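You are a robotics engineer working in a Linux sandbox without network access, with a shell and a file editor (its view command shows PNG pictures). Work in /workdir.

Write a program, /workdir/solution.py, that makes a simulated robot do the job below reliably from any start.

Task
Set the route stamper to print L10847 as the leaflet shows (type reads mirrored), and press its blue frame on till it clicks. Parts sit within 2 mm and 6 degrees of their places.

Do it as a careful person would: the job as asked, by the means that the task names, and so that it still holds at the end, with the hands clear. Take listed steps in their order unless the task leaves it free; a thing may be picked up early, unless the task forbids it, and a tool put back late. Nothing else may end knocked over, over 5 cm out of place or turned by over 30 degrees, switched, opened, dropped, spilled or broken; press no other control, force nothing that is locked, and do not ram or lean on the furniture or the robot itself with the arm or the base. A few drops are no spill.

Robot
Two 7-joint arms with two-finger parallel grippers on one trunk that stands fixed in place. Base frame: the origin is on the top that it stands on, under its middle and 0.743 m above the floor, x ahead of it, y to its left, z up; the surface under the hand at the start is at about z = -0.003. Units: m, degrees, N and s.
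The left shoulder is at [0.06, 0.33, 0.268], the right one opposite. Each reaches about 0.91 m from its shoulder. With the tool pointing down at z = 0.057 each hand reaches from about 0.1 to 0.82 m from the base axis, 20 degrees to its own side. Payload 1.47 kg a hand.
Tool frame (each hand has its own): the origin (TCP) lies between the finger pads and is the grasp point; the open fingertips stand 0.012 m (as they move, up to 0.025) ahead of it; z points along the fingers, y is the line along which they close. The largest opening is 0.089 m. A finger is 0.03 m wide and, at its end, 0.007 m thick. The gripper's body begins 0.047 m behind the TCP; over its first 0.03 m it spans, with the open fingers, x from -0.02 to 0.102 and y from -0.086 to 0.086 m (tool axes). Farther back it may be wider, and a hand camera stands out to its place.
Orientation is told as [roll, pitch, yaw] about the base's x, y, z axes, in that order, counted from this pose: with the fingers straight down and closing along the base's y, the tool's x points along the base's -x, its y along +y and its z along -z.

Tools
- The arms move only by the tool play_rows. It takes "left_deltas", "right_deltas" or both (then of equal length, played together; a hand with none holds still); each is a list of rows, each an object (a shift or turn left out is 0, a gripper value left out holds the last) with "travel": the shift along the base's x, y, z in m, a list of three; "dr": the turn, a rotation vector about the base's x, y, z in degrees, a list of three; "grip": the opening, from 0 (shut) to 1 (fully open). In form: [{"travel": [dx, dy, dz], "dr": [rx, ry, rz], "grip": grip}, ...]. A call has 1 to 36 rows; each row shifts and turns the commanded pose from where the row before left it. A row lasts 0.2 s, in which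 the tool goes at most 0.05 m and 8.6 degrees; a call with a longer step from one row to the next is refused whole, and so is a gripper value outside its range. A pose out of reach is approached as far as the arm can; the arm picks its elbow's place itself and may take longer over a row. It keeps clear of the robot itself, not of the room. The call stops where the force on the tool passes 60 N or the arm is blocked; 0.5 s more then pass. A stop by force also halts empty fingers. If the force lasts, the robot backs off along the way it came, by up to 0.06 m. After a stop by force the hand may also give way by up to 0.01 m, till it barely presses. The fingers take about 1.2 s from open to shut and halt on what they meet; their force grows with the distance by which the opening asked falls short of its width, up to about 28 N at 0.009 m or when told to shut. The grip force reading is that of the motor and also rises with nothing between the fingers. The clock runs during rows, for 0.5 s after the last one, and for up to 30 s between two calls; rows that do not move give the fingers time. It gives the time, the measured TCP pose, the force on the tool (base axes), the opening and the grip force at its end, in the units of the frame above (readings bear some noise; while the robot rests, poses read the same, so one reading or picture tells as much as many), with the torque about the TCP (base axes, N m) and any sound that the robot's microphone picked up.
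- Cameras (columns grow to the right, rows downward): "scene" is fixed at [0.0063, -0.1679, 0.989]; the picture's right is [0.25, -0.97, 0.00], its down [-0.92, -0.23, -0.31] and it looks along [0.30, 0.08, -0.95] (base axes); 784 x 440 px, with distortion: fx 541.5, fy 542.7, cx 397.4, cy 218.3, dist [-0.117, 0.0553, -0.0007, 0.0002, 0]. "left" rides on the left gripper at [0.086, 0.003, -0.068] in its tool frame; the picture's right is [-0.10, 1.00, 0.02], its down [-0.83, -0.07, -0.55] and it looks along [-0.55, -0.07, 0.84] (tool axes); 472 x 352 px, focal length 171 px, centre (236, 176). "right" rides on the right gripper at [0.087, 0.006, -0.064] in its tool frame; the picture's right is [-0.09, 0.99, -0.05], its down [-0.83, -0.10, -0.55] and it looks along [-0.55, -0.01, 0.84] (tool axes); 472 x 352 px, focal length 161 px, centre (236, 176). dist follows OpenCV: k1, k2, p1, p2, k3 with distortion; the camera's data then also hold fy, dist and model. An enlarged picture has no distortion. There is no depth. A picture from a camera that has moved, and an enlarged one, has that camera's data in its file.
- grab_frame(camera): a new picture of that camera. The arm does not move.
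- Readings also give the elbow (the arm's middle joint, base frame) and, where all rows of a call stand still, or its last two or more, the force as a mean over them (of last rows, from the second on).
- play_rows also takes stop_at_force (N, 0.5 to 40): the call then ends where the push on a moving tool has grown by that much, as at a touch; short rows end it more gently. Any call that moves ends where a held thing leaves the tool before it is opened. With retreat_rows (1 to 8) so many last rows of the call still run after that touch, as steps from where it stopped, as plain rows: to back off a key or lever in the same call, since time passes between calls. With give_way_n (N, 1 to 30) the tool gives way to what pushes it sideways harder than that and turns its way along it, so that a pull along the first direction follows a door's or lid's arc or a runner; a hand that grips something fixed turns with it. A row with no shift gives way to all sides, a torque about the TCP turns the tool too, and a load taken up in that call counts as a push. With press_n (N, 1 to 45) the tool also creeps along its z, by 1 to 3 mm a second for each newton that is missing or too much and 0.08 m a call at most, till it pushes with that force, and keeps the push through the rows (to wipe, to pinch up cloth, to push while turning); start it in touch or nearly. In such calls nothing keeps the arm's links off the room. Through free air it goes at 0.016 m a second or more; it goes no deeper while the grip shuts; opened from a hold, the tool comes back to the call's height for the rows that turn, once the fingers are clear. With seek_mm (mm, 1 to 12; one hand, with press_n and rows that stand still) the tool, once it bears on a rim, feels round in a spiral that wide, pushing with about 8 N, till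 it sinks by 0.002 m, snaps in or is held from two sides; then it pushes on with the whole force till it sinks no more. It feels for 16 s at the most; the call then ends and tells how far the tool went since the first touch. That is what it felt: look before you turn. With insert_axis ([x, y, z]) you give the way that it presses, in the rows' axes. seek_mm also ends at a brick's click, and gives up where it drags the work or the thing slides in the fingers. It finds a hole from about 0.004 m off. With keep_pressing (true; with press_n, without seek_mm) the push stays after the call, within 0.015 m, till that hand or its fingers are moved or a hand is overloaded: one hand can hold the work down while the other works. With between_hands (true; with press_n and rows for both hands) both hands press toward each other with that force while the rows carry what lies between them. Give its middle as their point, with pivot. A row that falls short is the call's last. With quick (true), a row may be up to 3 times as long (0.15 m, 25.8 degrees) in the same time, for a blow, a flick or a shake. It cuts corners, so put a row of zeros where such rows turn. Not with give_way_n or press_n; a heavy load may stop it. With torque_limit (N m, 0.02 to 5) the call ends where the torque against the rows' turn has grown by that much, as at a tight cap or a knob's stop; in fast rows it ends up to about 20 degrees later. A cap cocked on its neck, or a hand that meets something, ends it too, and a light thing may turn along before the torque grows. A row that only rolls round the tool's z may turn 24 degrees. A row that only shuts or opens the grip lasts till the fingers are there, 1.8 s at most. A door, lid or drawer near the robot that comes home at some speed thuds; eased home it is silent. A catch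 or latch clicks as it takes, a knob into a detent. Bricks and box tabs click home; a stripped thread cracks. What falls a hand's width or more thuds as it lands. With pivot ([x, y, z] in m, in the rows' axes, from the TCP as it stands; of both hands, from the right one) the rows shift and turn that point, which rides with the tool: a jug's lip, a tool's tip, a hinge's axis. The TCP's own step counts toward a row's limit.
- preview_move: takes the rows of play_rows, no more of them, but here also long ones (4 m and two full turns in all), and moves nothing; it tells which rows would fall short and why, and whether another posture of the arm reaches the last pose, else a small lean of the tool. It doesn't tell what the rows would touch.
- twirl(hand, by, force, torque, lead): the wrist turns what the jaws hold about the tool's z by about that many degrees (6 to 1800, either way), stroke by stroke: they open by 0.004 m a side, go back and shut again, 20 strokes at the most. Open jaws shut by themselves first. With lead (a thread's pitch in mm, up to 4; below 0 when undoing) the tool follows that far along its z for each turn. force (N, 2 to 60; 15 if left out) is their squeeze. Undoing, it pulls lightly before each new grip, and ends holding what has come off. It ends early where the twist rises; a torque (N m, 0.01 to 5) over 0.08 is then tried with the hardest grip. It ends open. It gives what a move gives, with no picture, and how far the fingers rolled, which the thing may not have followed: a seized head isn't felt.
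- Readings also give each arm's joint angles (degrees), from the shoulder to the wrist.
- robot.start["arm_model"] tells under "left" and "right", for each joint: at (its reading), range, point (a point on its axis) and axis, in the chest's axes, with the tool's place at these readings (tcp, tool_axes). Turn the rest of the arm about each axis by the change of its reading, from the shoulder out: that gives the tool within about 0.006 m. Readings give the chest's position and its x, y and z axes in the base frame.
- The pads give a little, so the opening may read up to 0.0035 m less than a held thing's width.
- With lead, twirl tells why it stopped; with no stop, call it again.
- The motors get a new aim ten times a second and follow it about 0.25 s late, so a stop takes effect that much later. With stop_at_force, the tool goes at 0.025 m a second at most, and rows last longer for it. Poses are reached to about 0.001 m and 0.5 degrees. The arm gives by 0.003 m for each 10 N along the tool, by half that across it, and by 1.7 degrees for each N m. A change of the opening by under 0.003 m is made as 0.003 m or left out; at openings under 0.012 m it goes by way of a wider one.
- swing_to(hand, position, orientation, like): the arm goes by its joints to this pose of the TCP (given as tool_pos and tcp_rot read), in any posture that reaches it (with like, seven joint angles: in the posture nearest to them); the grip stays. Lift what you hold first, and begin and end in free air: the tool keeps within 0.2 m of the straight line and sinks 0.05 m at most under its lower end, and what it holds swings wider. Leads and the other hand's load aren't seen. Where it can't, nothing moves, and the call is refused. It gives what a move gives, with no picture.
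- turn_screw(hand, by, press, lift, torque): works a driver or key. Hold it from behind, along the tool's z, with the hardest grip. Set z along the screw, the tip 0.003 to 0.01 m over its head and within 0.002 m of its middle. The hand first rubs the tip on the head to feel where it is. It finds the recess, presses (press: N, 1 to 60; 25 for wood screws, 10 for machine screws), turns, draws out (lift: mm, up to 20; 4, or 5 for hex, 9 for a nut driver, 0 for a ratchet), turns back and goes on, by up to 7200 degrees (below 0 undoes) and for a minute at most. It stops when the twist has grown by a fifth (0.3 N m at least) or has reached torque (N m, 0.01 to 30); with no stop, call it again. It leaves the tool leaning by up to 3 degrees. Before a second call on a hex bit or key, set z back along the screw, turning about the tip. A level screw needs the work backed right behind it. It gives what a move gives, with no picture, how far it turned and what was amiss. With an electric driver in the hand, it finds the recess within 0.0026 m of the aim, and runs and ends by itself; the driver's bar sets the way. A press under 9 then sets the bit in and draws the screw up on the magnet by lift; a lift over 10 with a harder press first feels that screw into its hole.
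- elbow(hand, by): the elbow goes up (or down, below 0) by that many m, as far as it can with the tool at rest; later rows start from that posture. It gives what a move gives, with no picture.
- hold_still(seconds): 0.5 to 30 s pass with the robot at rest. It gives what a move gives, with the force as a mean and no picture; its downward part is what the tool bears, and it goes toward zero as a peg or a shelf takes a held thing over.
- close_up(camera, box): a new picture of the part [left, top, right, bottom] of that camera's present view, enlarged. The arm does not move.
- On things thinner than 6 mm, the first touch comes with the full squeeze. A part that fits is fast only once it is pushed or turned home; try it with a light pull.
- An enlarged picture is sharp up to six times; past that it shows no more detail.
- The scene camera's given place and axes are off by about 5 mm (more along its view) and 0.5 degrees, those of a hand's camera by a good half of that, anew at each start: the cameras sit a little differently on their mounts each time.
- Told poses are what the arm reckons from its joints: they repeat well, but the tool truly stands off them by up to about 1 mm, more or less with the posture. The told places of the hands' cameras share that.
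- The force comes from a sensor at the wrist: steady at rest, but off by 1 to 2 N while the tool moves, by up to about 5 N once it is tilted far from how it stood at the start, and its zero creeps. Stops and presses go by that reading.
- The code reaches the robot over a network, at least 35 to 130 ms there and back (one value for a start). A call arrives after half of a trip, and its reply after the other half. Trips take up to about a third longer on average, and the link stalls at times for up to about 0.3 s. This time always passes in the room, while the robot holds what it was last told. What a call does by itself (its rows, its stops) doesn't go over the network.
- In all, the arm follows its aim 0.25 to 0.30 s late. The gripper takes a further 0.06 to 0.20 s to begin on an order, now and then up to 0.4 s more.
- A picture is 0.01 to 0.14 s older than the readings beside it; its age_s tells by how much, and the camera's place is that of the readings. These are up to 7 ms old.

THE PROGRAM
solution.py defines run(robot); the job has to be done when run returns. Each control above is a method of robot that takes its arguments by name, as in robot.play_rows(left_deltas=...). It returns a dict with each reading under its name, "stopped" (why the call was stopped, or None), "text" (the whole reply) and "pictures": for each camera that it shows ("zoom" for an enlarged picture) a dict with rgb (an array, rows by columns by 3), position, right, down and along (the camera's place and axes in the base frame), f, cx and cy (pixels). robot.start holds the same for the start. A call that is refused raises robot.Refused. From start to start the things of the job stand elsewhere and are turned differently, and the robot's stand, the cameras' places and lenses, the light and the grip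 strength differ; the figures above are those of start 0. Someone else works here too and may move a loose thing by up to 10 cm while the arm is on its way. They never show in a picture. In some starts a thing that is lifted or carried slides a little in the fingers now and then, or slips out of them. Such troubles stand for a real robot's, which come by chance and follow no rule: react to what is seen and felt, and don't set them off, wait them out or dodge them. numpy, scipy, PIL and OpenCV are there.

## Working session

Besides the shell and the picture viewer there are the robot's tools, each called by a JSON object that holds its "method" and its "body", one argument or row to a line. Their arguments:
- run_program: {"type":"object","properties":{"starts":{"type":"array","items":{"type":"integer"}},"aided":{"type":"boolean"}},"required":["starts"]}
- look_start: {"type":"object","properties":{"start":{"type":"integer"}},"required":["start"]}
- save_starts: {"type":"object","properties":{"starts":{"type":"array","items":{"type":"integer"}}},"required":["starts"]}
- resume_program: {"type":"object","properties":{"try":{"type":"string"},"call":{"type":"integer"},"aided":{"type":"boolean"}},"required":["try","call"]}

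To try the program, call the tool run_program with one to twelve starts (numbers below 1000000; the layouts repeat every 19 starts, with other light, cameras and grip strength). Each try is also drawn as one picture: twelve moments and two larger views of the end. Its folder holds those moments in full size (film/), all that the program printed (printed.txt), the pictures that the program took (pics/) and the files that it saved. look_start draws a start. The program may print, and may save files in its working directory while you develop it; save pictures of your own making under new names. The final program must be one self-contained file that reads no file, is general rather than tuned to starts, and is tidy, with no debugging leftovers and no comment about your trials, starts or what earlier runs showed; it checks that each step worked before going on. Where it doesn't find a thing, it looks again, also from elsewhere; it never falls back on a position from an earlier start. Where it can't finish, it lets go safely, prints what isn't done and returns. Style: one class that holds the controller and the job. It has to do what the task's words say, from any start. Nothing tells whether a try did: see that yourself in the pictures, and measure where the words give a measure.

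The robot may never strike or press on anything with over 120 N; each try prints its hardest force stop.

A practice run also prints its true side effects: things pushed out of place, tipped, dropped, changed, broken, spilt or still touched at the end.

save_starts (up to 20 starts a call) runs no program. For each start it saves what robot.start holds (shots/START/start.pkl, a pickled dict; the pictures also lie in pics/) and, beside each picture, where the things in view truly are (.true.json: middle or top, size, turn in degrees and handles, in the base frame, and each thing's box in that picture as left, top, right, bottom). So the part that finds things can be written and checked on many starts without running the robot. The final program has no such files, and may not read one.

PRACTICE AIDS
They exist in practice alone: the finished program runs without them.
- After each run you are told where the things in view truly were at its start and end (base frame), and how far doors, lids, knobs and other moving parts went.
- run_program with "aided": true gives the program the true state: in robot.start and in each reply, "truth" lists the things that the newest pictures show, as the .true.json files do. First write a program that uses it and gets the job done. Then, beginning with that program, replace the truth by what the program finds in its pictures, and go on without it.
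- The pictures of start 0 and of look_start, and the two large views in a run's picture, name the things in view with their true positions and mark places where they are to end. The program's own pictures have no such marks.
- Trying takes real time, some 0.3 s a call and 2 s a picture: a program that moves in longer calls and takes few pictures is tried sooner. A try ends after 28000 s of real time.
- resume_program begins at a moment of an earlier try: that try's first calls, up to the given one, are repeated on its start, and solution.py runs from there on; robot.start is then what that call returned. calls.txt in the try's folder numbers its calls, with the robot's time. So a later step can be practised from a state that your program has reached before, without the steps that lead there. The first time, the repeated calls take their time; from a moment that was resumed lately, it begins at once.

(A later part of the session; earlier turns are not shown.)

View /tmp/a.png

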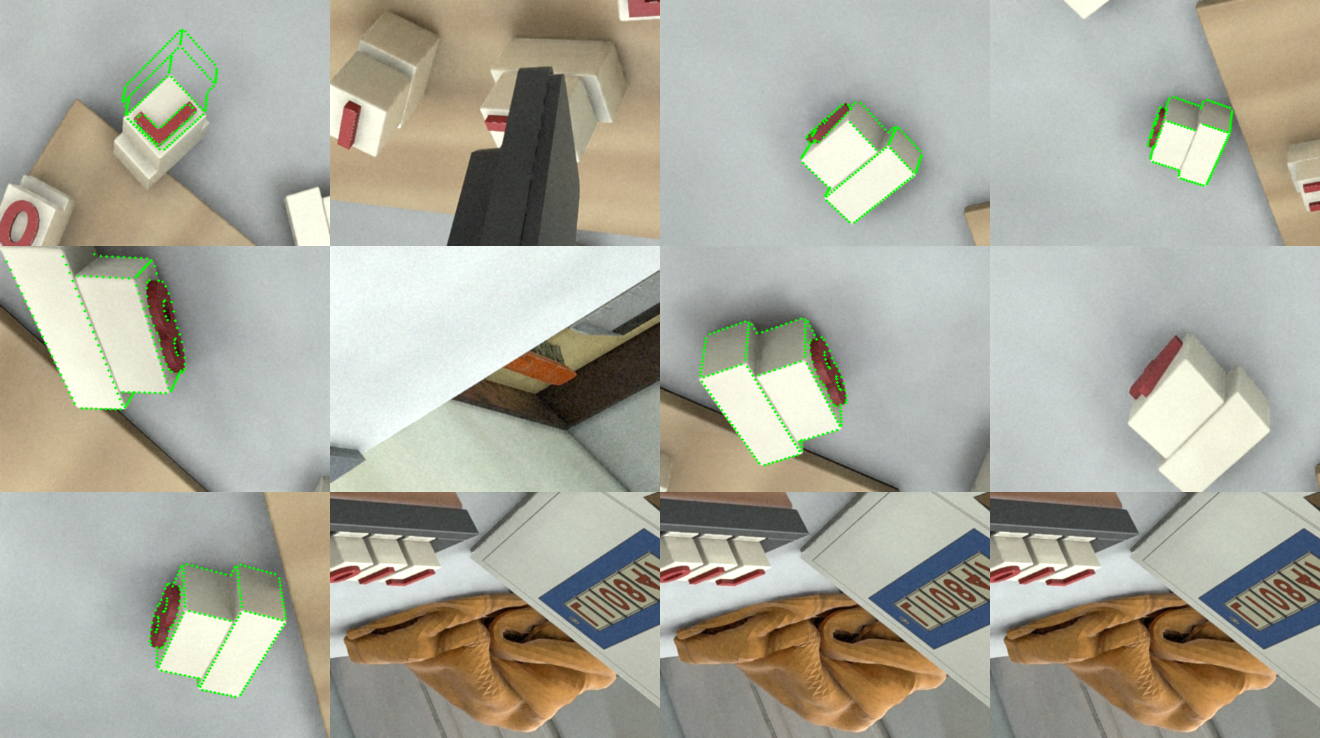

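```bash
cd /workdir && wc -l src/*.py && cat src/c_arm.py
```

```text
  289 src/a_shapes.py
  296 src/b_vision.py
   78 src/c_arm.py
  611 src/d_job.py
  380 src/e_job.py
 1654 total
# ---------------------------------------------------------------- the arms' kinematics

FOREARM_RADIUS = 85.0  # about the axis of the fifth joint


def make_arm(model, chest):
    axes = unit(np.array(model["axis"], float))
    return Record(at=np.radians(model["at"]), limits=np.radians(model["range"]), axes=axes,
                  points=1000 * (np.array(model["point"]) + chest), sense=np.sign(axes[0, 2]), obstacles=[],
                  tool=pose(np.transpose(model["tool_axes"]), 1000 * (np.array(model["tcp"]) + chest)))


def forward(arm, joints):
    """For rows of joint angles (radians): the tool's poses, and each joint's point and axis."""
    T = np.tile(np.eye(4), (len(joints), 1, 1))
    points, axes = [], []
    for point, axis, angle in zip(arm.points, arm.axes, (joints - arm.at).T):
        points.append(T[:, :3, :3] @ point + T[:, :3, 3])
        axes.append(T[:, :3, :3] @ axis)
        T[:, :3, :3] = T[:, :3, :3] @ Rotation.from_rotvec(angle[:, None] * axis).as_matrix()
        T[:, :3, 3] = points[-1] - T[:, :3, :3] @ point
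    return T @ arm.tool, np.stack(points, 1), np.stack(axes, 1)


def inverse(arm, goal, seeds):
    """Joint angles for the goal from each seed, its third joint kept, and their room to the limits."""
    joints = np.array(seeds, float)
    for _ in range(25):
        T, points, axes = forward(arm, joints)
        twist = Rotation.from_matrix(goal[:3, :3] @ T[:, :3, :3].transpose(0, 2, 1)).as_rotvec()
        error = np.c_[goal[:3, 3] - T[:, :3, 3], 300 * twist]
        slopes = np.concatenate([np.cross(axes, T[:, None, :3, 3] - points), 300 * axes], 2)
        slopes[:, 2] = 0
        damped = slopes.transpose(0, 2, 1) @ slopes + 10 * np.eye(6)
        step = (slopes @ np.linalg.solve(damped, error[..., None]))[..., 0]
        joints += step / np.maximum(1, np.abs(step).max(1, keepdims=True) / 0.4)
    joints = (joints + 3.1) % (2 * np.pi) - 3.1
    room = np.minimum(joints - arm.limits[:, 0], arm.limits[:, 1] - joints).min(1)
    return joints, np.where(norm(error, axis=1) < 0.5, room, -1)


def elbow_lean(arm, joints):
    """By what angle the plane of the upper arm and the forearm is off the vertical."""
    return np.degrees(np.arcsin(abs(forward(arm, joints[None])[2][0, 3, 2])))


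def forearm_gaps(arm, joints):
    """For rows of joint angles: the room between the forearm and the arm's obstacles."""
    _, points, axes = forward(arm, joints)
    wrist, along = points[:, 5], axes[:, 4]
    elbow = wrist + along * dot(points[:, 3] - wrist, along)[:, None]
    return np.array([min((distance_to(shape, T, line) for shape, T in arm.obstacles), default=1000.0)
                     for line in np.linspace(elbow, wrist, 10, axis=1)]) - FOREARM_RADIUS


def postures(arm, goal, above=None):
    """(cost, joint angles), cheapest first, for the goal or for a pose above it that leads there."""
    azimuth = arm.sense * np.radians(heading(apply(goal, (0, 0, -250)) - arm.points[0]))
    seeds = np.array([(azimuth - swivel, 0.1, swivel, 2.2, roll, bend, 0)
                      for swivel in np.radians([0, 20, -20, 45, -45, 70, -70])
                      for roll, bend in ((0, 0.8), (1.5, 0.5), (-1.5, 0.5))])
    axes = forward(arm, seeds)[0][:, :3, :3]
    seeds[:, 6] = arm.sense * np.arctan2(axes[:, :, 1] @ goal[:3, 0], axes[:, :, 0] @ goal[:3, 0])
    joints, room = inverse(arm, goal, seeds)
    gap = forearm_gaps(arm, joints)
    if above is not None:
        joints, room_above = inverse(arm, above, joints)
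        room = np.minimum(room, room_above)
    points = forward(arm, joints)[1]
    elbow, wrist = points[:, 3], points[:, 5]
    outward = np.maximum(np.abs(elbow[:, 1]), np.abs(wrist[:, 1])) - max(abs(goal[1, 3]), 350)
    _, _, swivel, fold, roll, _, twist = np.abs(joints).T
    cost = (0.7 * swivel + 3 * (swivel - 0.8).clip(0) + 0.4 * roll + 0.1 * twist + 8 * (0.3 - room).clip(0)
            + outward.clip(0) / 30 + 15 * (1.4 - fold).clip(0) + (40 - gap).clip(0) / 10)
    fine = (room > 0.04) & (gap > 10) & (elbow[:, 2] > 250) & (wrist[:, 2] > 140) & (joints[:, 5] > 0.1)
    return [(cost[i], joints[i]) for i in np.unique(cost.round(2), return_index=True)[1] if fine[i]]
```

```bash
cd /workdir && cat src/d_job.py
```

```text
# ---------------------------------------------------------------- the controller and the job

OPEN = 89.0          # the largest opening
CARRY_HEIGHT = 68.0  # over the table: a load at this height passes over all parts
SWING_HEIGHTS = (125.0, 195.0, 285.0, 355.0)
SQUEEZE = 10.0       # how far the opening asked falls short of a part's width
SIDE_ROOM = 175.0    # how far to the left of all parts the hand may stick out, short of the wall
NEARBY = (25.0, 7.0)  # a way and a turn that need no planning
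VIEW_YAWS = (110, -110, 20, 150, -60, 65)
MOST_FORCE = 47.0    # N
STILL = {"travel": [0, 0, 0]}
LEVEL = (5, 5, 3, 0.01, 0.01, 3)  # spread of a part that stands level
LOOSE = (6, 6, 6, 8, 8, 8)        # spread of a part that may lean
FINE = (2, 1.2, 0.7, 0.5, 0.5)    # reaches of an edge fit
COARSE, WIDE = (4, 3) + FINE[:-1], (10, 8, 6, 4, 3) + FINE[:-1]


def other(hand):
    return HANDS[hand == "left"]


def row_for(step):
    return {"travel": (step[:3] / 1000).tolist(), "dr": step[3:].tolist()}


def title(name):
    return f"block {name}" if name in GLYPHS else f"the {name}"


class StamperJob:
    """A step that fails raises RuntimeError and is tried anew; LookupError ends the job."""

    def __init__(self, robot):
        self.robot = robot
        self.state = dict(robot.start)
        self.arms = {hand: make_arm(self.state["arm_model"][hand], self.state["chest position"])
                     for hand in HANDS}
        self.aims = {hand: self.tool(hand) for hand in HANDS}  # rows count from the commanded pose
        self.parking = {"left": tool_pose((330, 250, 560), 90), "right": tool_pose((390, -480, 535), -125)}
        self.cameras = {}
        for hand in HANDS:
            picture = robot.grab_frame(camera=hand)["pictures"][hand]
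            mount = inv(self.tool(hand)) @ self.camera_pose(picture)
            self.cameras[hand] = Record(told=mount, mount=mount, gain=self.gain(picture),
                                        picture=picture, matched=0.0, looks=0)
        self.table, self.measured = -3.0, False
        self.set_scale(1.0)
        self.leaflet = None
        self.leaflet_shape = make_shape([box(-215, 215, 0, 100, 0, 300)])
        self.things = {}        # name -> pose, of all known parts that are not in a hand
        self.last_seen = {}     # name -> place, of parts that went missing
        self.unread = []        # places of red patches that could not be read
        self.bare = np.zeros(MAP_GRID.shape[:2], bool)
        self.load = None        # the plan by which a part is held, with its pose in tool axes
        self.along = np.array([0.0, -1.0, 0.0])  # toward the body's end that takes the first block
        self.trying = ()        # the key of the plan in hand
        self.failed = []        # the keys of plans that met a setback
        self.done = set()
        self.proofed = self.clicked = False

    def set_scale(self, scale):
        self.scale = scale
        self.shapes = part_shapes(scale)
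        self.gallery = glyph_gallery(self.shapes)

    # ------------------------------------------------------------ moving

    def call(self, control, **arguments):
        reply = getattr(self.robot, control)(**arguments)
        self.state.update(reply)
        if self.done >= set(CODE) and any(sound in str(reply.get("heard")) for sound in ("snap", "click")):
            self.clicked = True
        return reply

    def tool(self, hand):
        axes = Rotation.from_euler("xyz", self.state[hand + "_tcp_rot"], degrees=True).as_matrix()
        return pose(axes, 1000 * np.array(self.state[hand + "_tool_pos"])) @ TOOL_DOWN

    def joints(self, hand):
        return np.radians(self.state[hand + "_joint angles"])

    def opening(self, hand):
        return 1000 * self.state[hand + "_gripper_width"]

    def play(self, hand, rows, **options):
        """Plays rows on one hand and notices the loss of its load."""
        reply = self.call("play_rows", **{hand + "_deltas": rows}, **options)
        if reply["stopped"]:
            self.check_grip()
        return reply

    def check_grip(self):
        load = self.load
        if load:
            self.call("hold_still", seconds=0.8)
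            if self.opening(load.hand) < load.width - 5:
                self.load, self.last_seen[load.name] = None, self.tool(load.hand)[:3, 3]
                raise RuntimeError("it slipped out of the fingers")

    def move(self, hand, *path, stride=25.0, touch=None, rest=2):
        """Goes straight through the poses. Tells whether it got there unstopped."""
        rows, here, goal = [], self.aims[hand], path[-1]
        for there in path:
            way = step_between(here, there)
            for left in range(int(max(norm(way[:3]) / stride, norm(way[3:]) / 8)) + 1, 0, -1):
                step = np.round(step_between(here, there) / left, 1)  # as fine as the robot takes rows
                rows.append(row_for(step))
                here = nudged(here, step)
        rows += [STILL] * rest
        options = {"stop_at_force": touch} if touch else {}
        arrived = False
        try:
            arrived = (not any(self.play(hand, rows[i:i + 36], **options)["stopped"]
                               for i in range(0, len(rows), 36)) and self.is_at(hand, goal))
        finally:
            off = step_between(goal, self.tool(hand))
            self.aims[hand] = nudged(goal, off * (ramp(norm(off[:3]), 0.4, 2.5) if arrived else 1))
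        return arrived

    def is_at(self, hand, goal, distance=4.0, angle=2.5):
        off = step_between(self.tool(hand), goal)
        return norm(off[:3]) < distance and norm(off[3:]) < angle

    def grip(self, hand, opening):
        self.play(hand, [{"grip": float(np.clip(opening / OPEN, 0, 1))}] + [STILL] * 3)

    @staticmethod
    def backed_off(tool, distance):
        """The tool raised in the plane of its pads."""
        return shift(*distance * unit(UP - tool[2, 1] * tool[:3, 1])) @ tool

    def clearance(self, tool, opening, ignore=(), robot=True):
        """The hand's least distance from the parts, the table, the robot, the wall and the leaflet."""
        hand = hand_shape(round(opening))
        wire = apply(tool, hand.wire)
        tips = hand.wire[:, 2] > tip_reach(opening) - 30
        gaps = [wire[tips, 2].min() - self.table + 5, wire[~tips, 2].min() - self.table - 10]
        for shape, T in self.screens(*ignore):
            if distance_to(hand, tool, apply(T, [shape.middle])) < shape.radius + 15:
                gaps += [distance_to(shape, T, wire), distance_to(hand, tool, apply(T, shape.wire))]
        wire = self.hull(tool, opening)
        wall = SIDE_ROOM + max(200, tool[1, 3] - 40, *(T[1, 3] for T in self.things.values()))
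        gaps += [norm(wire[:, :2], axis=1).min() - 55, wall - wire[:, 1].max()]
        gaps += [norm(wire[:, :2] - arm.points[0, :2], axis=1).min() - 48 for arm in self.arms.values() if robot]
        if self.leaflet is not None:
            sheet = self.leaflet @ turn(x=-LEAFLET_LEAN)
            gaps += [distance_to(self.leaflet_shape, sheet, wire) / 2 - 2,
                     distance_to(hand, tool, apply(sheet, self.leaflet_shape.wire)) / 2 - 2]
        return min(gaps)

    def attains(self, hand, tool, opening):
        """Whether the arm can take that pose and keep clear of the robot, once the other arm is parked."""
        self.park(other(hand))
        rows = [{**row_for(step_between(self.aims[hand], tool)), "grip": min(1.0, opening / OPEN)}]
        verdict = self.robot.preview_move(**{hand + "_deltas": rows})["text"]
        return "fall short" not in verdict or "another posture" in verdict

    def is_free(self, hand, way, gap):
        """Whether the hand keeps that gap all the way, or what gap it has at first. The arms see to themselves."""
        gaps = [self.clearance(tool, self.opening(hand), robot=False) for tool in way]
        return min(gaps) > min(gap, gaps[0] - 1)

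    def hull(self, tool, opening):
        """Points all round the hand and its load."""
        wire = hand_shape(round(opening)).wire
        if self.load:
            wire = np.r_[wire, apply(self.load.pose, self.shapes[self.load.name].wire)]
        return apply(tool, wire)

    def raised(self, hand, tool, height=CARRY_HEIGHT):
        """The tool backed off, then raised, till all of the hand and its load is that high over the table."""
        low = self.hull(tool, self.opening(hand))[:, 2].min() - self.table
        return shift(z=max(0.0, height - max(low, CARRY_HEIGHT))) @ self.backed_off(tool, max(0.0, CARRY_HEIGHT - low))

    def lift(self, hand, height=CARRY_HEIGHT):
        goal = self.raised(hand, self.aims[hand], height)
        if not any(self.is_at(hand, goal) or self.move(hand, goal, stride=15, rest=0) for _ in range(3)):
            raise RuntimeError("the hand does not come free")

    def swing_to(self, hand, height, end, joints):
        """Rises to that height and goes by the joints to the end pose, if that way is free."""
        arm, start = self.arms[hand], self.raised(hand, self.aims[hand], height)
        first = inverse(arm, start, [self.joints(hand)])[0][0]
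        way = np.linspace(first, joints, 16)
        if forearm_gaps(arm, way[2:]).min() < 10 or not self.is_free(hand, forward(arm, way)[0], 8):
            return False
        if not self.is_at(hand, start):
            self.move(hand, start, rest=0)
        angles = Rotation.from_matrix((end @ TOOL_DOWN)[:3, :3]).as_euler("xyz", degrees=True)
        try:
            self.call("swing_to", hand=hand, position=(end[:3, 3] / 1000).tolist(),
                      orientation=angles.tolist(), like=np.degrees(joints).tolist())
        except self.robot.Refused:
            return False
        self.aims[hand] = end if self.is_at(hand, end) else self.tool(hand)
        self.check_grip()
        return self.is_at(hand, end)

    def swing(self, hand, goal, then=None):
        """Goes to the goal through free air, in a posture that also reaches the pose `then`."""
        for height in SWING_HEIGHTS:
            end = self.raised(hand, goal, height)
            options = postures(self.arms[hand], goal if then is None else then, end)
            options.sort(key=lambda option: option[0] + 0.1 * norm(option[1] - self.joints(hand)))
            for _, joints in options[:3]:
                if self.swing_to(hand, height, end, joints):
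                    return self.is_at(hand, goal) or self.move(hand, goal)
        return False

    def glide(self, hand, goal):
        """Goes straight to the goal, turning the way round that the wrist allows."""
        arm, here = self.arms[hand], self.aims[hand]
        flat = [levelled(T @ TOOL_DOWN) for T in (here, goal)]
        leans = [turn_between(np.eye(4), inv(F) @ T @ TOOL_DOWN) for F, T in zip(flat, (here, goal))]
        sweep = wrapped(heading(goal[:3, 3] - arm.points[0]) - heading(here[:3, 3] - arm.points[0]))
        centring = sweep + arm.sense * np.degrees(self.joints(hand)[6])
        yaw = centring + wrapped(turn_between(*flat)[2] - centring)
        travel = goal[:3, 3] - here[:3, 3]
        count = int(max(norm(travel) / 24, np.hypot(yaw, norm(leans[1] - leans[0])) / 7.5)) + 1
        for pace in (1, 4):  # at the higher pace the tool is upright for most of the way
            path = [shift(*u * travel) @ flat[0] @ turn(z=u * yaw)
                    @ turn(*max(0, 1 - pace * u) * leans[0] + max(0, 1 - pace * (1 - u)) * leans[1]) @ TOOL_DOWN
                    for u in np.linspace(0, 1, count + 1)]
            if self.is_free(hand, path, 1):
                return self.move(hand, *path[1:])
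        return False

    def go(self, hand, goal, then=None):
        """Brings the hand to a pose in free air, with the other hand out of the way."""
        self.park(other(hand))
        if self.is_at(hand, goal, *NEARBY) and self.move(hand, goal):
            return True
        self.lift(hand)
        if not postures(self.arms[hand], goal if then is None else then):
            return False
        sagging = elbow_lean(self.arms[hand], self.joints(hand)) > 25  # it would sink on a long straight way
        loaded = self.load and self.load.hand == hand
        if loaded and (not sagging or self.is_at(hand, goal, 160, 30)) and self.glide(hand, goal):
            return True
        return self.swing(hand, goal, then) or self.swing_round(hand, goal, then) or self.glide(hand, goal)

    def swing_round(self, hand, goal, then=None):
        """Swings by way of a pose in which the wrist is at the middle of its range."""
        shoulder = self.arms[hand].points[0]
        place = np.r_[330, shoulder[1] / 2, 350]
        between = tool_pose(place, heading(shoulder - place))
        return (self.swing(hand, between) or self.glide(hand, between)) and self.swing(hand, goal, then)

    def park(self, hand):
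        goal = self.parking[hand]
        if not (self.is_at(hand, goal, *NEARBY) or self.swing(hand, goal) or self.swing_round(hand, goal)):
            raise RuntimeError(f"the {hand} arm can't get out of the way")

    # ------------------------------------------------------------ looking

    @staticmethod
    def camera_pose(picture):
        axes = Rotation.from_matrix(np.c_[picture["right"], picture["down"], picture["along"]])
        return pose(axes.as_matrix(), 1000 * np.array(picture["position"]))

    @staticmethod
    def gain(picture):
        """Factors that make the table, which fills most of a whole picture, a grey of 100."""
        rgb = cv2.blur(np.float32(picture["rgb"]), (5, 5)).reshape(-1, 3) + 1
        rgb = rgb[rgb.sum(1) > np.percentile(rgb.sum(1), 40)]
        hue = np.log(rgb / rgb.mean(1, keepdims=True))
        off = norm(hue - np.median(hue, 0), axis=1)
        return 100 / np.median(rgb[off <= np.median(off)], 0)

    def geometry(self, hand, picture, tool):
        """A view without its image: the lens, the camera's pose and what rides before the camera."""
        load = self.load
        return Record(size=np.array(picture["rgb"].shape[1::-1]), f=picture["f"],
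                      centre=np.array([picture["cx"], picture["cy"]]) - 0.5,
                      tool=tool, pose=tool @ self.cameras[hand].mount,
                      hand=[(hand_shape(round(self.opening(hand) - 1.5), False), tool)],
                      load=[(self.shapes[load.name], tool @ load.pose)] if load and load.hand == hand else [])

    def look(self, hand, box=None):
        """A view of the hand's camera, whole or enlarged."""
        if box is None:
            picture = self.call("grab_frame", camera=hand)["pictures"][hand]
        else:
            picture = self.call("close_up", camera=hand, box=[round(b) for b in box])["pictures"]["zoom"]
        camera, place = self.cameras[hand], self.camera_pose(picture)
        camera.looks += 1  # a running mean takes out the noise of the tool's readings
        camera.told = nudged(camera.told, step_between(camera.told, inv(self.tool(hand)) @ place) / camera.looks)
< truncated lines 288-332 >
...ount)[:3, 3]) @ tool

    def visit(self, hand, tool):
        """Goes to a viewpoint, if it is free and easy to reach."""
        opening = self.opening(hand)
        arrived = (self.clearance(tool, opening) > 10 and any(cost < 5 for cost, _ in postures(self.arms[hand], tool))
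                   and self.attains(hand, tool, opening) and self.go(hand, tool))
        if arrived and self.cameras[hand].matched < 0.85 and opening > OPEN - 5:
            self.calibrate(hand)
        return arrived

    # ------------------------------------------------------------ calibrating

    def calibrate(self, hand):
        """Finds where the camera truly sits, from how it sees the open fingertips."""
        camera, finger, sightings = self.cameras[hand], finger_shape(), []
        for T in finger_poses(self.opening(hand)):
            view = self.look_at(hand, apply(self.tool(hand) @ T, finger.wire), 8)
            view.hand = []
            sightings.append((view, finger, lambda x, v=view, T=T: v.pose @ inv(nudged(camera.told, x)) @ T, ()))
        x, matched, _ = fit(sightings, (4, 4, 4, 0.1, 0.1, 0.1), (9, 7, 5, 3, 2, 1, 0.5, 0.3, 0.3))
        if matched > max(0.55, camera.matched):
            camera.mount, camera.matched = nudged(camera.told, x), matched

    def study_body(self, hand):
        """Views the body from both ends of a side step, for the parts' scale and the table's height."""
        body, shape = self.things["body"], self.shapes["body"]
        for yaw in VIEW_YAWS:
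            tools = [self.aimed(hand, body[:3, 3], yaw, 22, 190) @ shift(y=aside) for aside in (-70, 70)]
            views = []
            for tool in tools if all(self.clearance(tool, OPEN) > 10 for tool in tools) else ():
                if self.visit(hand, tool):
                    self.call("hold_still", seconds=0.5)
                    views.append(self.look_at_part(hand, "body", body, 14))
            if len(views) == 2:
                break
        else:
            return False

        def place(x, grown=1.0):
            return nudged(body, np.r_[x[:3], 0, 0, x[3]]) @ pose(np.eye(3) * grown)

        x, coloured, matched = fit([(view, shape, lambda x: place(x, 1 + x[4] / 100), ()) for view in views],
                                   (9, 9, 9, 4, 5), (9, 7, 6, 4, 3, 2, 1.5, 1.5))
        if coloured < 0.65 or matched < 0.55:
            return False
        self.set_scale(self.scale * (1 + x[4] / 100))
        self.place_body(place(x))
        self.table, self.measured = place(x)[2, 3] - self.scale * BODY_HEIGHT, True
        return True

    # ------------------------------------------------------------ finding

    def on_table(self, point):
        """Whether a place lies before the robot and not behind the leaflet's foot."""
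        if self.leaflet is not None:
            x, y, _ = apply(inv(self.leaflet), point)
            if abs(x) < 260 and y > 12:
                return False
        return -50 < point[0] < 650 and abs(point[1]) < 600

    def rests(self, name, T):
        """Whether a part at that pose could lie on the table or on another part."""
        return -12 < apply(T, self.shapes[name].wire)[:, 2].min() - self.table < 70 and self.on_table(T[:3, 3])

    def forget(self, name):
        self.last_seen[name] = self.things.pop(name)[:3, 3]

    def spot_leaflet(self, views):
        _, x, y, yaw = match_leaflet(views, self.table, range(250, 650, 10), range(-400, 400, 10),
                                     range(-150, -29, 4), 12)
        near = np.arange(-24, 25, 2)
        score, x, y, yaw = match_leaflet(views, self.table, x + near, y + near, yaw + near[::2] / 4, 5)
        if score > 0.5:
            self.leaflet = shift(x, y, self.table) @ turn(z=yaw)
            for arm in self.arms.values():
                arm.obstacles = [(self.leaflet_shape, self.leaflet @ turn(x=-LEAFLET_LEAN))]

    def spot_body(self, hand, view):
        shape, height = self.shapes["body"], self.scale * BODY_HEIGHT
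        filled = [self.scale * rectangle(*POCKET) + self.offset(name)[:2, 3] for name in self.done]
        for guess in match_outline(view, darkness, self.table + 0.8 * height, shape.parts[0].rings + filled):
            if self.on_table(guess[:3, 3]):
                guess = guess @ shift(z=0.2 * height)
                near = self.look_at_part(hand, "body", guess, 20)
                found = fit_pose([near], shape, guess, (15, 15, 2 if self.measured else 25, 0.01, 0.01, 5), WIDE,
                                 [(self.shapes[name], guess @ self.offset(name)) for name in self.done])
                if found.good:
                    return found.pose if self.measured else self.size_up(near, found.pose)
        return None

    def size_up(self, view, body):
        """One view can't tell size from distance: takes the scale at which the body stands on the table."""
        eye = view.pose[:3, 3]
        grown = (eye[2] - self.table) / (eye[2] - body[2, 3] + self.scale * BODY_HEIGHT)
        self.set_scale(self.scale * grown)
        return pose(body[:3, :3], eye + grown * (body[:3, 3] - eye))

    def spot_frame(self, hand, view):
        shape = self.shapes["frame"]
        for height in (18, 50):
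            for guess in match_outline(view, blueness, self.table + height, shape.parts[0].rings[:2]):
                if self.on_table(guess[:3, 3]):
                    guess = guess @ shift(*-shape.middle)
                    near = self.look_at_part(hand, "frame", guess, 20)
                    found = self.fit_resting([near], "frame", guess, (15, 15, 25, 8, 8, 6), WIDE)
                    if found.good and self.rests("frame", found.pose):
                        return found.pose
        return None

    def read_block(self, view, blob, *hints):
        """The block whose glyph the blob is, as a fit with a name, or None. Hints are (name, pose)."""
        readings = []
        for name, guess in [*guess_blocks(view, blob, self.gallery, self.table), *hints]:
            shape = self.shapes[name]
            found = fit_pose([view], shape, guess, (12, 12, 12, 7, 7, 7), (2, 1.5) + FINE[1:])
            found.name, found.overlap = name, overlap(view, shape, found.pose, blob)
            found.score = found.overlap + 2 * found.matched + 0.1 * (tilt(found.pose) < 5)
            if found.good and found.overlap > 0.68 and self.rests(name, found.pose):
                readings.append(found)
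        return best_fit(readings)

    def read_leaning(self, view, blob):
        """Like read_block, trying all the ways that the block might lean."""
        top = shift(z=self.scale * TYPE_TOP)
        hints = [(name, levelled(T @ top) @ turn(*lean) @ inv(top))
                 for name, T in guess_blocks(view, blob, self.gallery, self.table)[:1]
                 for lean in ellipse(0, 0, 17, 17, 10)]
        return self.read_block(view, blob, *hints)

    def read_lying(self, view, blob):
        """Like read_block, for a block on its side: by its outline and by which blocks are missing."""
        missing = [name for name in GLYPHS if name not in self.things]
        fits = []
        for name, yaw, (roll, height) in product(missing[:1], range(0, 360, 20), ((0, THICKNESS), (90, FOOT))):
            place = point_at_height(view, blob.centre, self.table + 3 + self.scale * height / 2)
            guess = shift(*place) @ turn(z=yaw) @ turn(y=90) @ turn(z=roll) @ shift(z=1 - self.scale * TYPE_TOP)
            fits.append(fit_pose([view], self.shapes[name], guess, LOOSE, (6,) + COARSE))
        outline = best_fit(fits)
        hints = [(name, outline.pose @ way) for name in missing for way in (np.eye(4), HALF_TURN)]
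        found = self.read_block(view, blob, *hints)
        return found if found and (set(missing) <= set(CODE) or shows_face(view, found.pose) > 0.3) else None

    def glyph_point(self, T):
        return apply(T, self.scale * TYPE_TOP * UP)

    def new_patches(self, view, *sure):
        """Forgets the blocks that the view shows to be gone. Gives the red patches of unknown ones."""
        blobs = red_blobs(view)
        known = []
        for name in [name for name in self.things if name in GLYPHS]:
            T = self.things[name]
            point = self.glyph_point(T)
            density, pixel = pixels_per_mm(view, point), pixels_of(view, point)
            own = [blob for blob in blobs if norm(blob.centre - pixel) < 9 * density]
            known += map(id, own)
            plain = (shows_face(view, T) > 0.5 and density > 0.7
                     and in_sight(view, point[None], self.screens(name), 12 * density).all())
            if plain and not own and name not in (*sure, *self.done):
                self.forget(name)
        patches = []
        for blob in blobs:
            blob.point = point_at_height(view, blob.centre, self.table + 30)
            area = blob.area / pixels_per_mm(view, blob.point) ** 2
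            steep = rays_of(view, blob.centre)[0, 2] < -0.4
            if id(blob) not in known and steep and 12 < area < 500 and self.on_table(blob.point):
                patches.append(blob)
        return patches

    def spot_blocks(self, hand, views, *sure):
        """Brings the blocks up to date with the views, reading new ones in enlarged pictures."""
        places = [blob.point for view in views for blob in self.new_patches(view, *sure)]
        while places:
            place = places.pop(0)
            near = self.look_at(hand, place, 30)
            for blob in self.new_patches(near, *sure):
                if not (blob.whole and (norm(blob.point - place) < 15 or in_picture(
                        near, blob.centre, 25 * pixels_per_mm(near, blob.point)))):
                    continue
                places = [rest for rest in places if norm(rest - blob.point) > 10]
                found = self.read_block(near, blob) or self.read_leaning(near, blob) or self.read_lying(near, blob)
                if found and (found.name not in self.things or found.score > 2.25):
                    self.things[found.name] = found.pose
                else:
                    self.unread.append(blob.point)

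    def scan(self, hand, name):
        """Looks for a part from where the hand is, and notes where the table is bare."""
        view = self.look(hand)
        rgb, seen = top_view(view, self.table)
        self.bare[seen] = ((np.abs(shade(rgb, BLUE)) < 0.17) & (rgb.mean(-1) > 45))[seen]
        if self.leaflet is None:
            self.spot_leaflet([view])
        if name in GLYPHS:
            quarters = [np.r_[x, y, x + 0.54, y + 0.54] for x, y in product((0, 0.46), repeat=2)]
            self.spot_blocks(hand, [self.look(hand, box * np.tile(view.size, 2)) for box in quarters])
        elif name == "frame" and (T := self.spot_frame(hand, view)) is not None:
            self.things["frame"] = T
        elif name == "body" and (T := self.spot_body(hand, view)) is not None:
            self.place_body(T)

    def lookouts(self, hand, name):
        """Tool poses to search from: over a part's last place, all over the table, round unread patches."""
        likeliest = {"body": -90, "frame": -300}.get(name, 140)
        areas = sorted([(300, 140), (300, -90), (300, -300), (190, 190)], key=lambda a: abs(a[1] - likeliest))
        if name in self.last_seen:
            areas.insert(0, self.last_seen[name])
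        sides, circled = ((110, 10), (-110, 35), (0, 35), (160, 35)), []
        for (yaw, slant), area in [*product(sides, areas[:1]), *product(sides, areas[1:])]:
            yield self.aimed(hand, np.r_[area[:2], self.table + 20], yaw, slant, 330)
            while name in GLYPHS and self.unread:
                patch = self.unread.pop(0)
                for around in (110, -110, 0, 55, -55, 160):
                    known = [self.glyph_point(T) for thing, T in self.things.items() if thing in GLYPHS]
                    if all(norm((patch - place)[:2]) > 25 for place in known + circled):
                        yield self.aimed(hand, patch, around, 45, 190)
                circled.append(patch)

    def find(self, hand, name):
        """Searches till the part's pose is known; with the other hand, if this one is loaded."""
        if self.load:
            hand = other(self.load.hand)
        for tool in self.lookouts(hand, name):
            if name in self.things:
                return
            if self.visit(hand, tool):
                self.scan(hand, name)
        if name not in self.things:
            raise LookupError(f"{title(name)} is not to be found")

    def offset(self, name):
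        """A part's seat in the body's axes. Seen from above, the type reads from right to left."""
        if name == "frame":
            return np.eye(4)
        return shift(*self.scale * np.array([PITCH * (2.5 - CODE.index(name)), 0, -FOOT_TOP]))

    def seat(self, name):
        return self.things["body"] @ self.offset(name)

    def place_body(self, T):
        """Notes the body's pose, the same way round as before. The parts that are set ride with it."""
        self.things["body"] = T if T[:3, 0] @ self.along >= 0 else T @ HALF_TURN
        self.along = self.things["body"][:3, 0]
        self.things.update({name: self.seat(name) for name in self.done})

    def track_body(self, views):
        """Refines the body's pose, or forgets the body if it isn't there."""
        last = 1 + ramp(norm(views[0].pose - views[-1].pose), 0, 100)  # views from two places agree less well
        found = self.fit_part(views, "body", self.things["body"], LEVEL, (6, 4, 3, 2, last, last, last))
        if found.coloured < 0.5 or found.matched < 0.45:
            self.forget("body")
            return False
        self.place_body(found.pose)
        return True

    def read_again(self, hand, name):
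        """Makes sure from near of what a block shows and of how it lies."""
        T = self.things[name]
        view = self.look_at_part(hand, name, T, 12)
        for blob in red_blobs(view):
            if blob.whole and overlap(view, self.shapes[name], T, blob) > 0.1:
                found = self.read_block(view, blob, (name, T))
                if found and shows_face(view, found.pose) > 0.5:
                    self.forget(name)
                    self.things[found.name] = found.pose
                break
        if name not in self.things:
            raise RuntimeError("another block stands in its place")

    def track(self, hand, name, either_way=False):
        """Refines a part's pose in a near picture, or forgets the part if it isn't there."""
        views = [self.look_at_part(hand, name, self.things[name], 9)]
        found = self.fit_resting(views, name, self.things[name])
        if either_way:
            turned = self.fit_resting(views, name, found.pose @ HALF_TURN, reaches=FINE)
            found = turned if turned.coloured > found.coloured else found
        if not found.good:
            self.forget(name)
            raise RuntimeError("it is not where it was seen")
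        self.things[name] = found.pose
```

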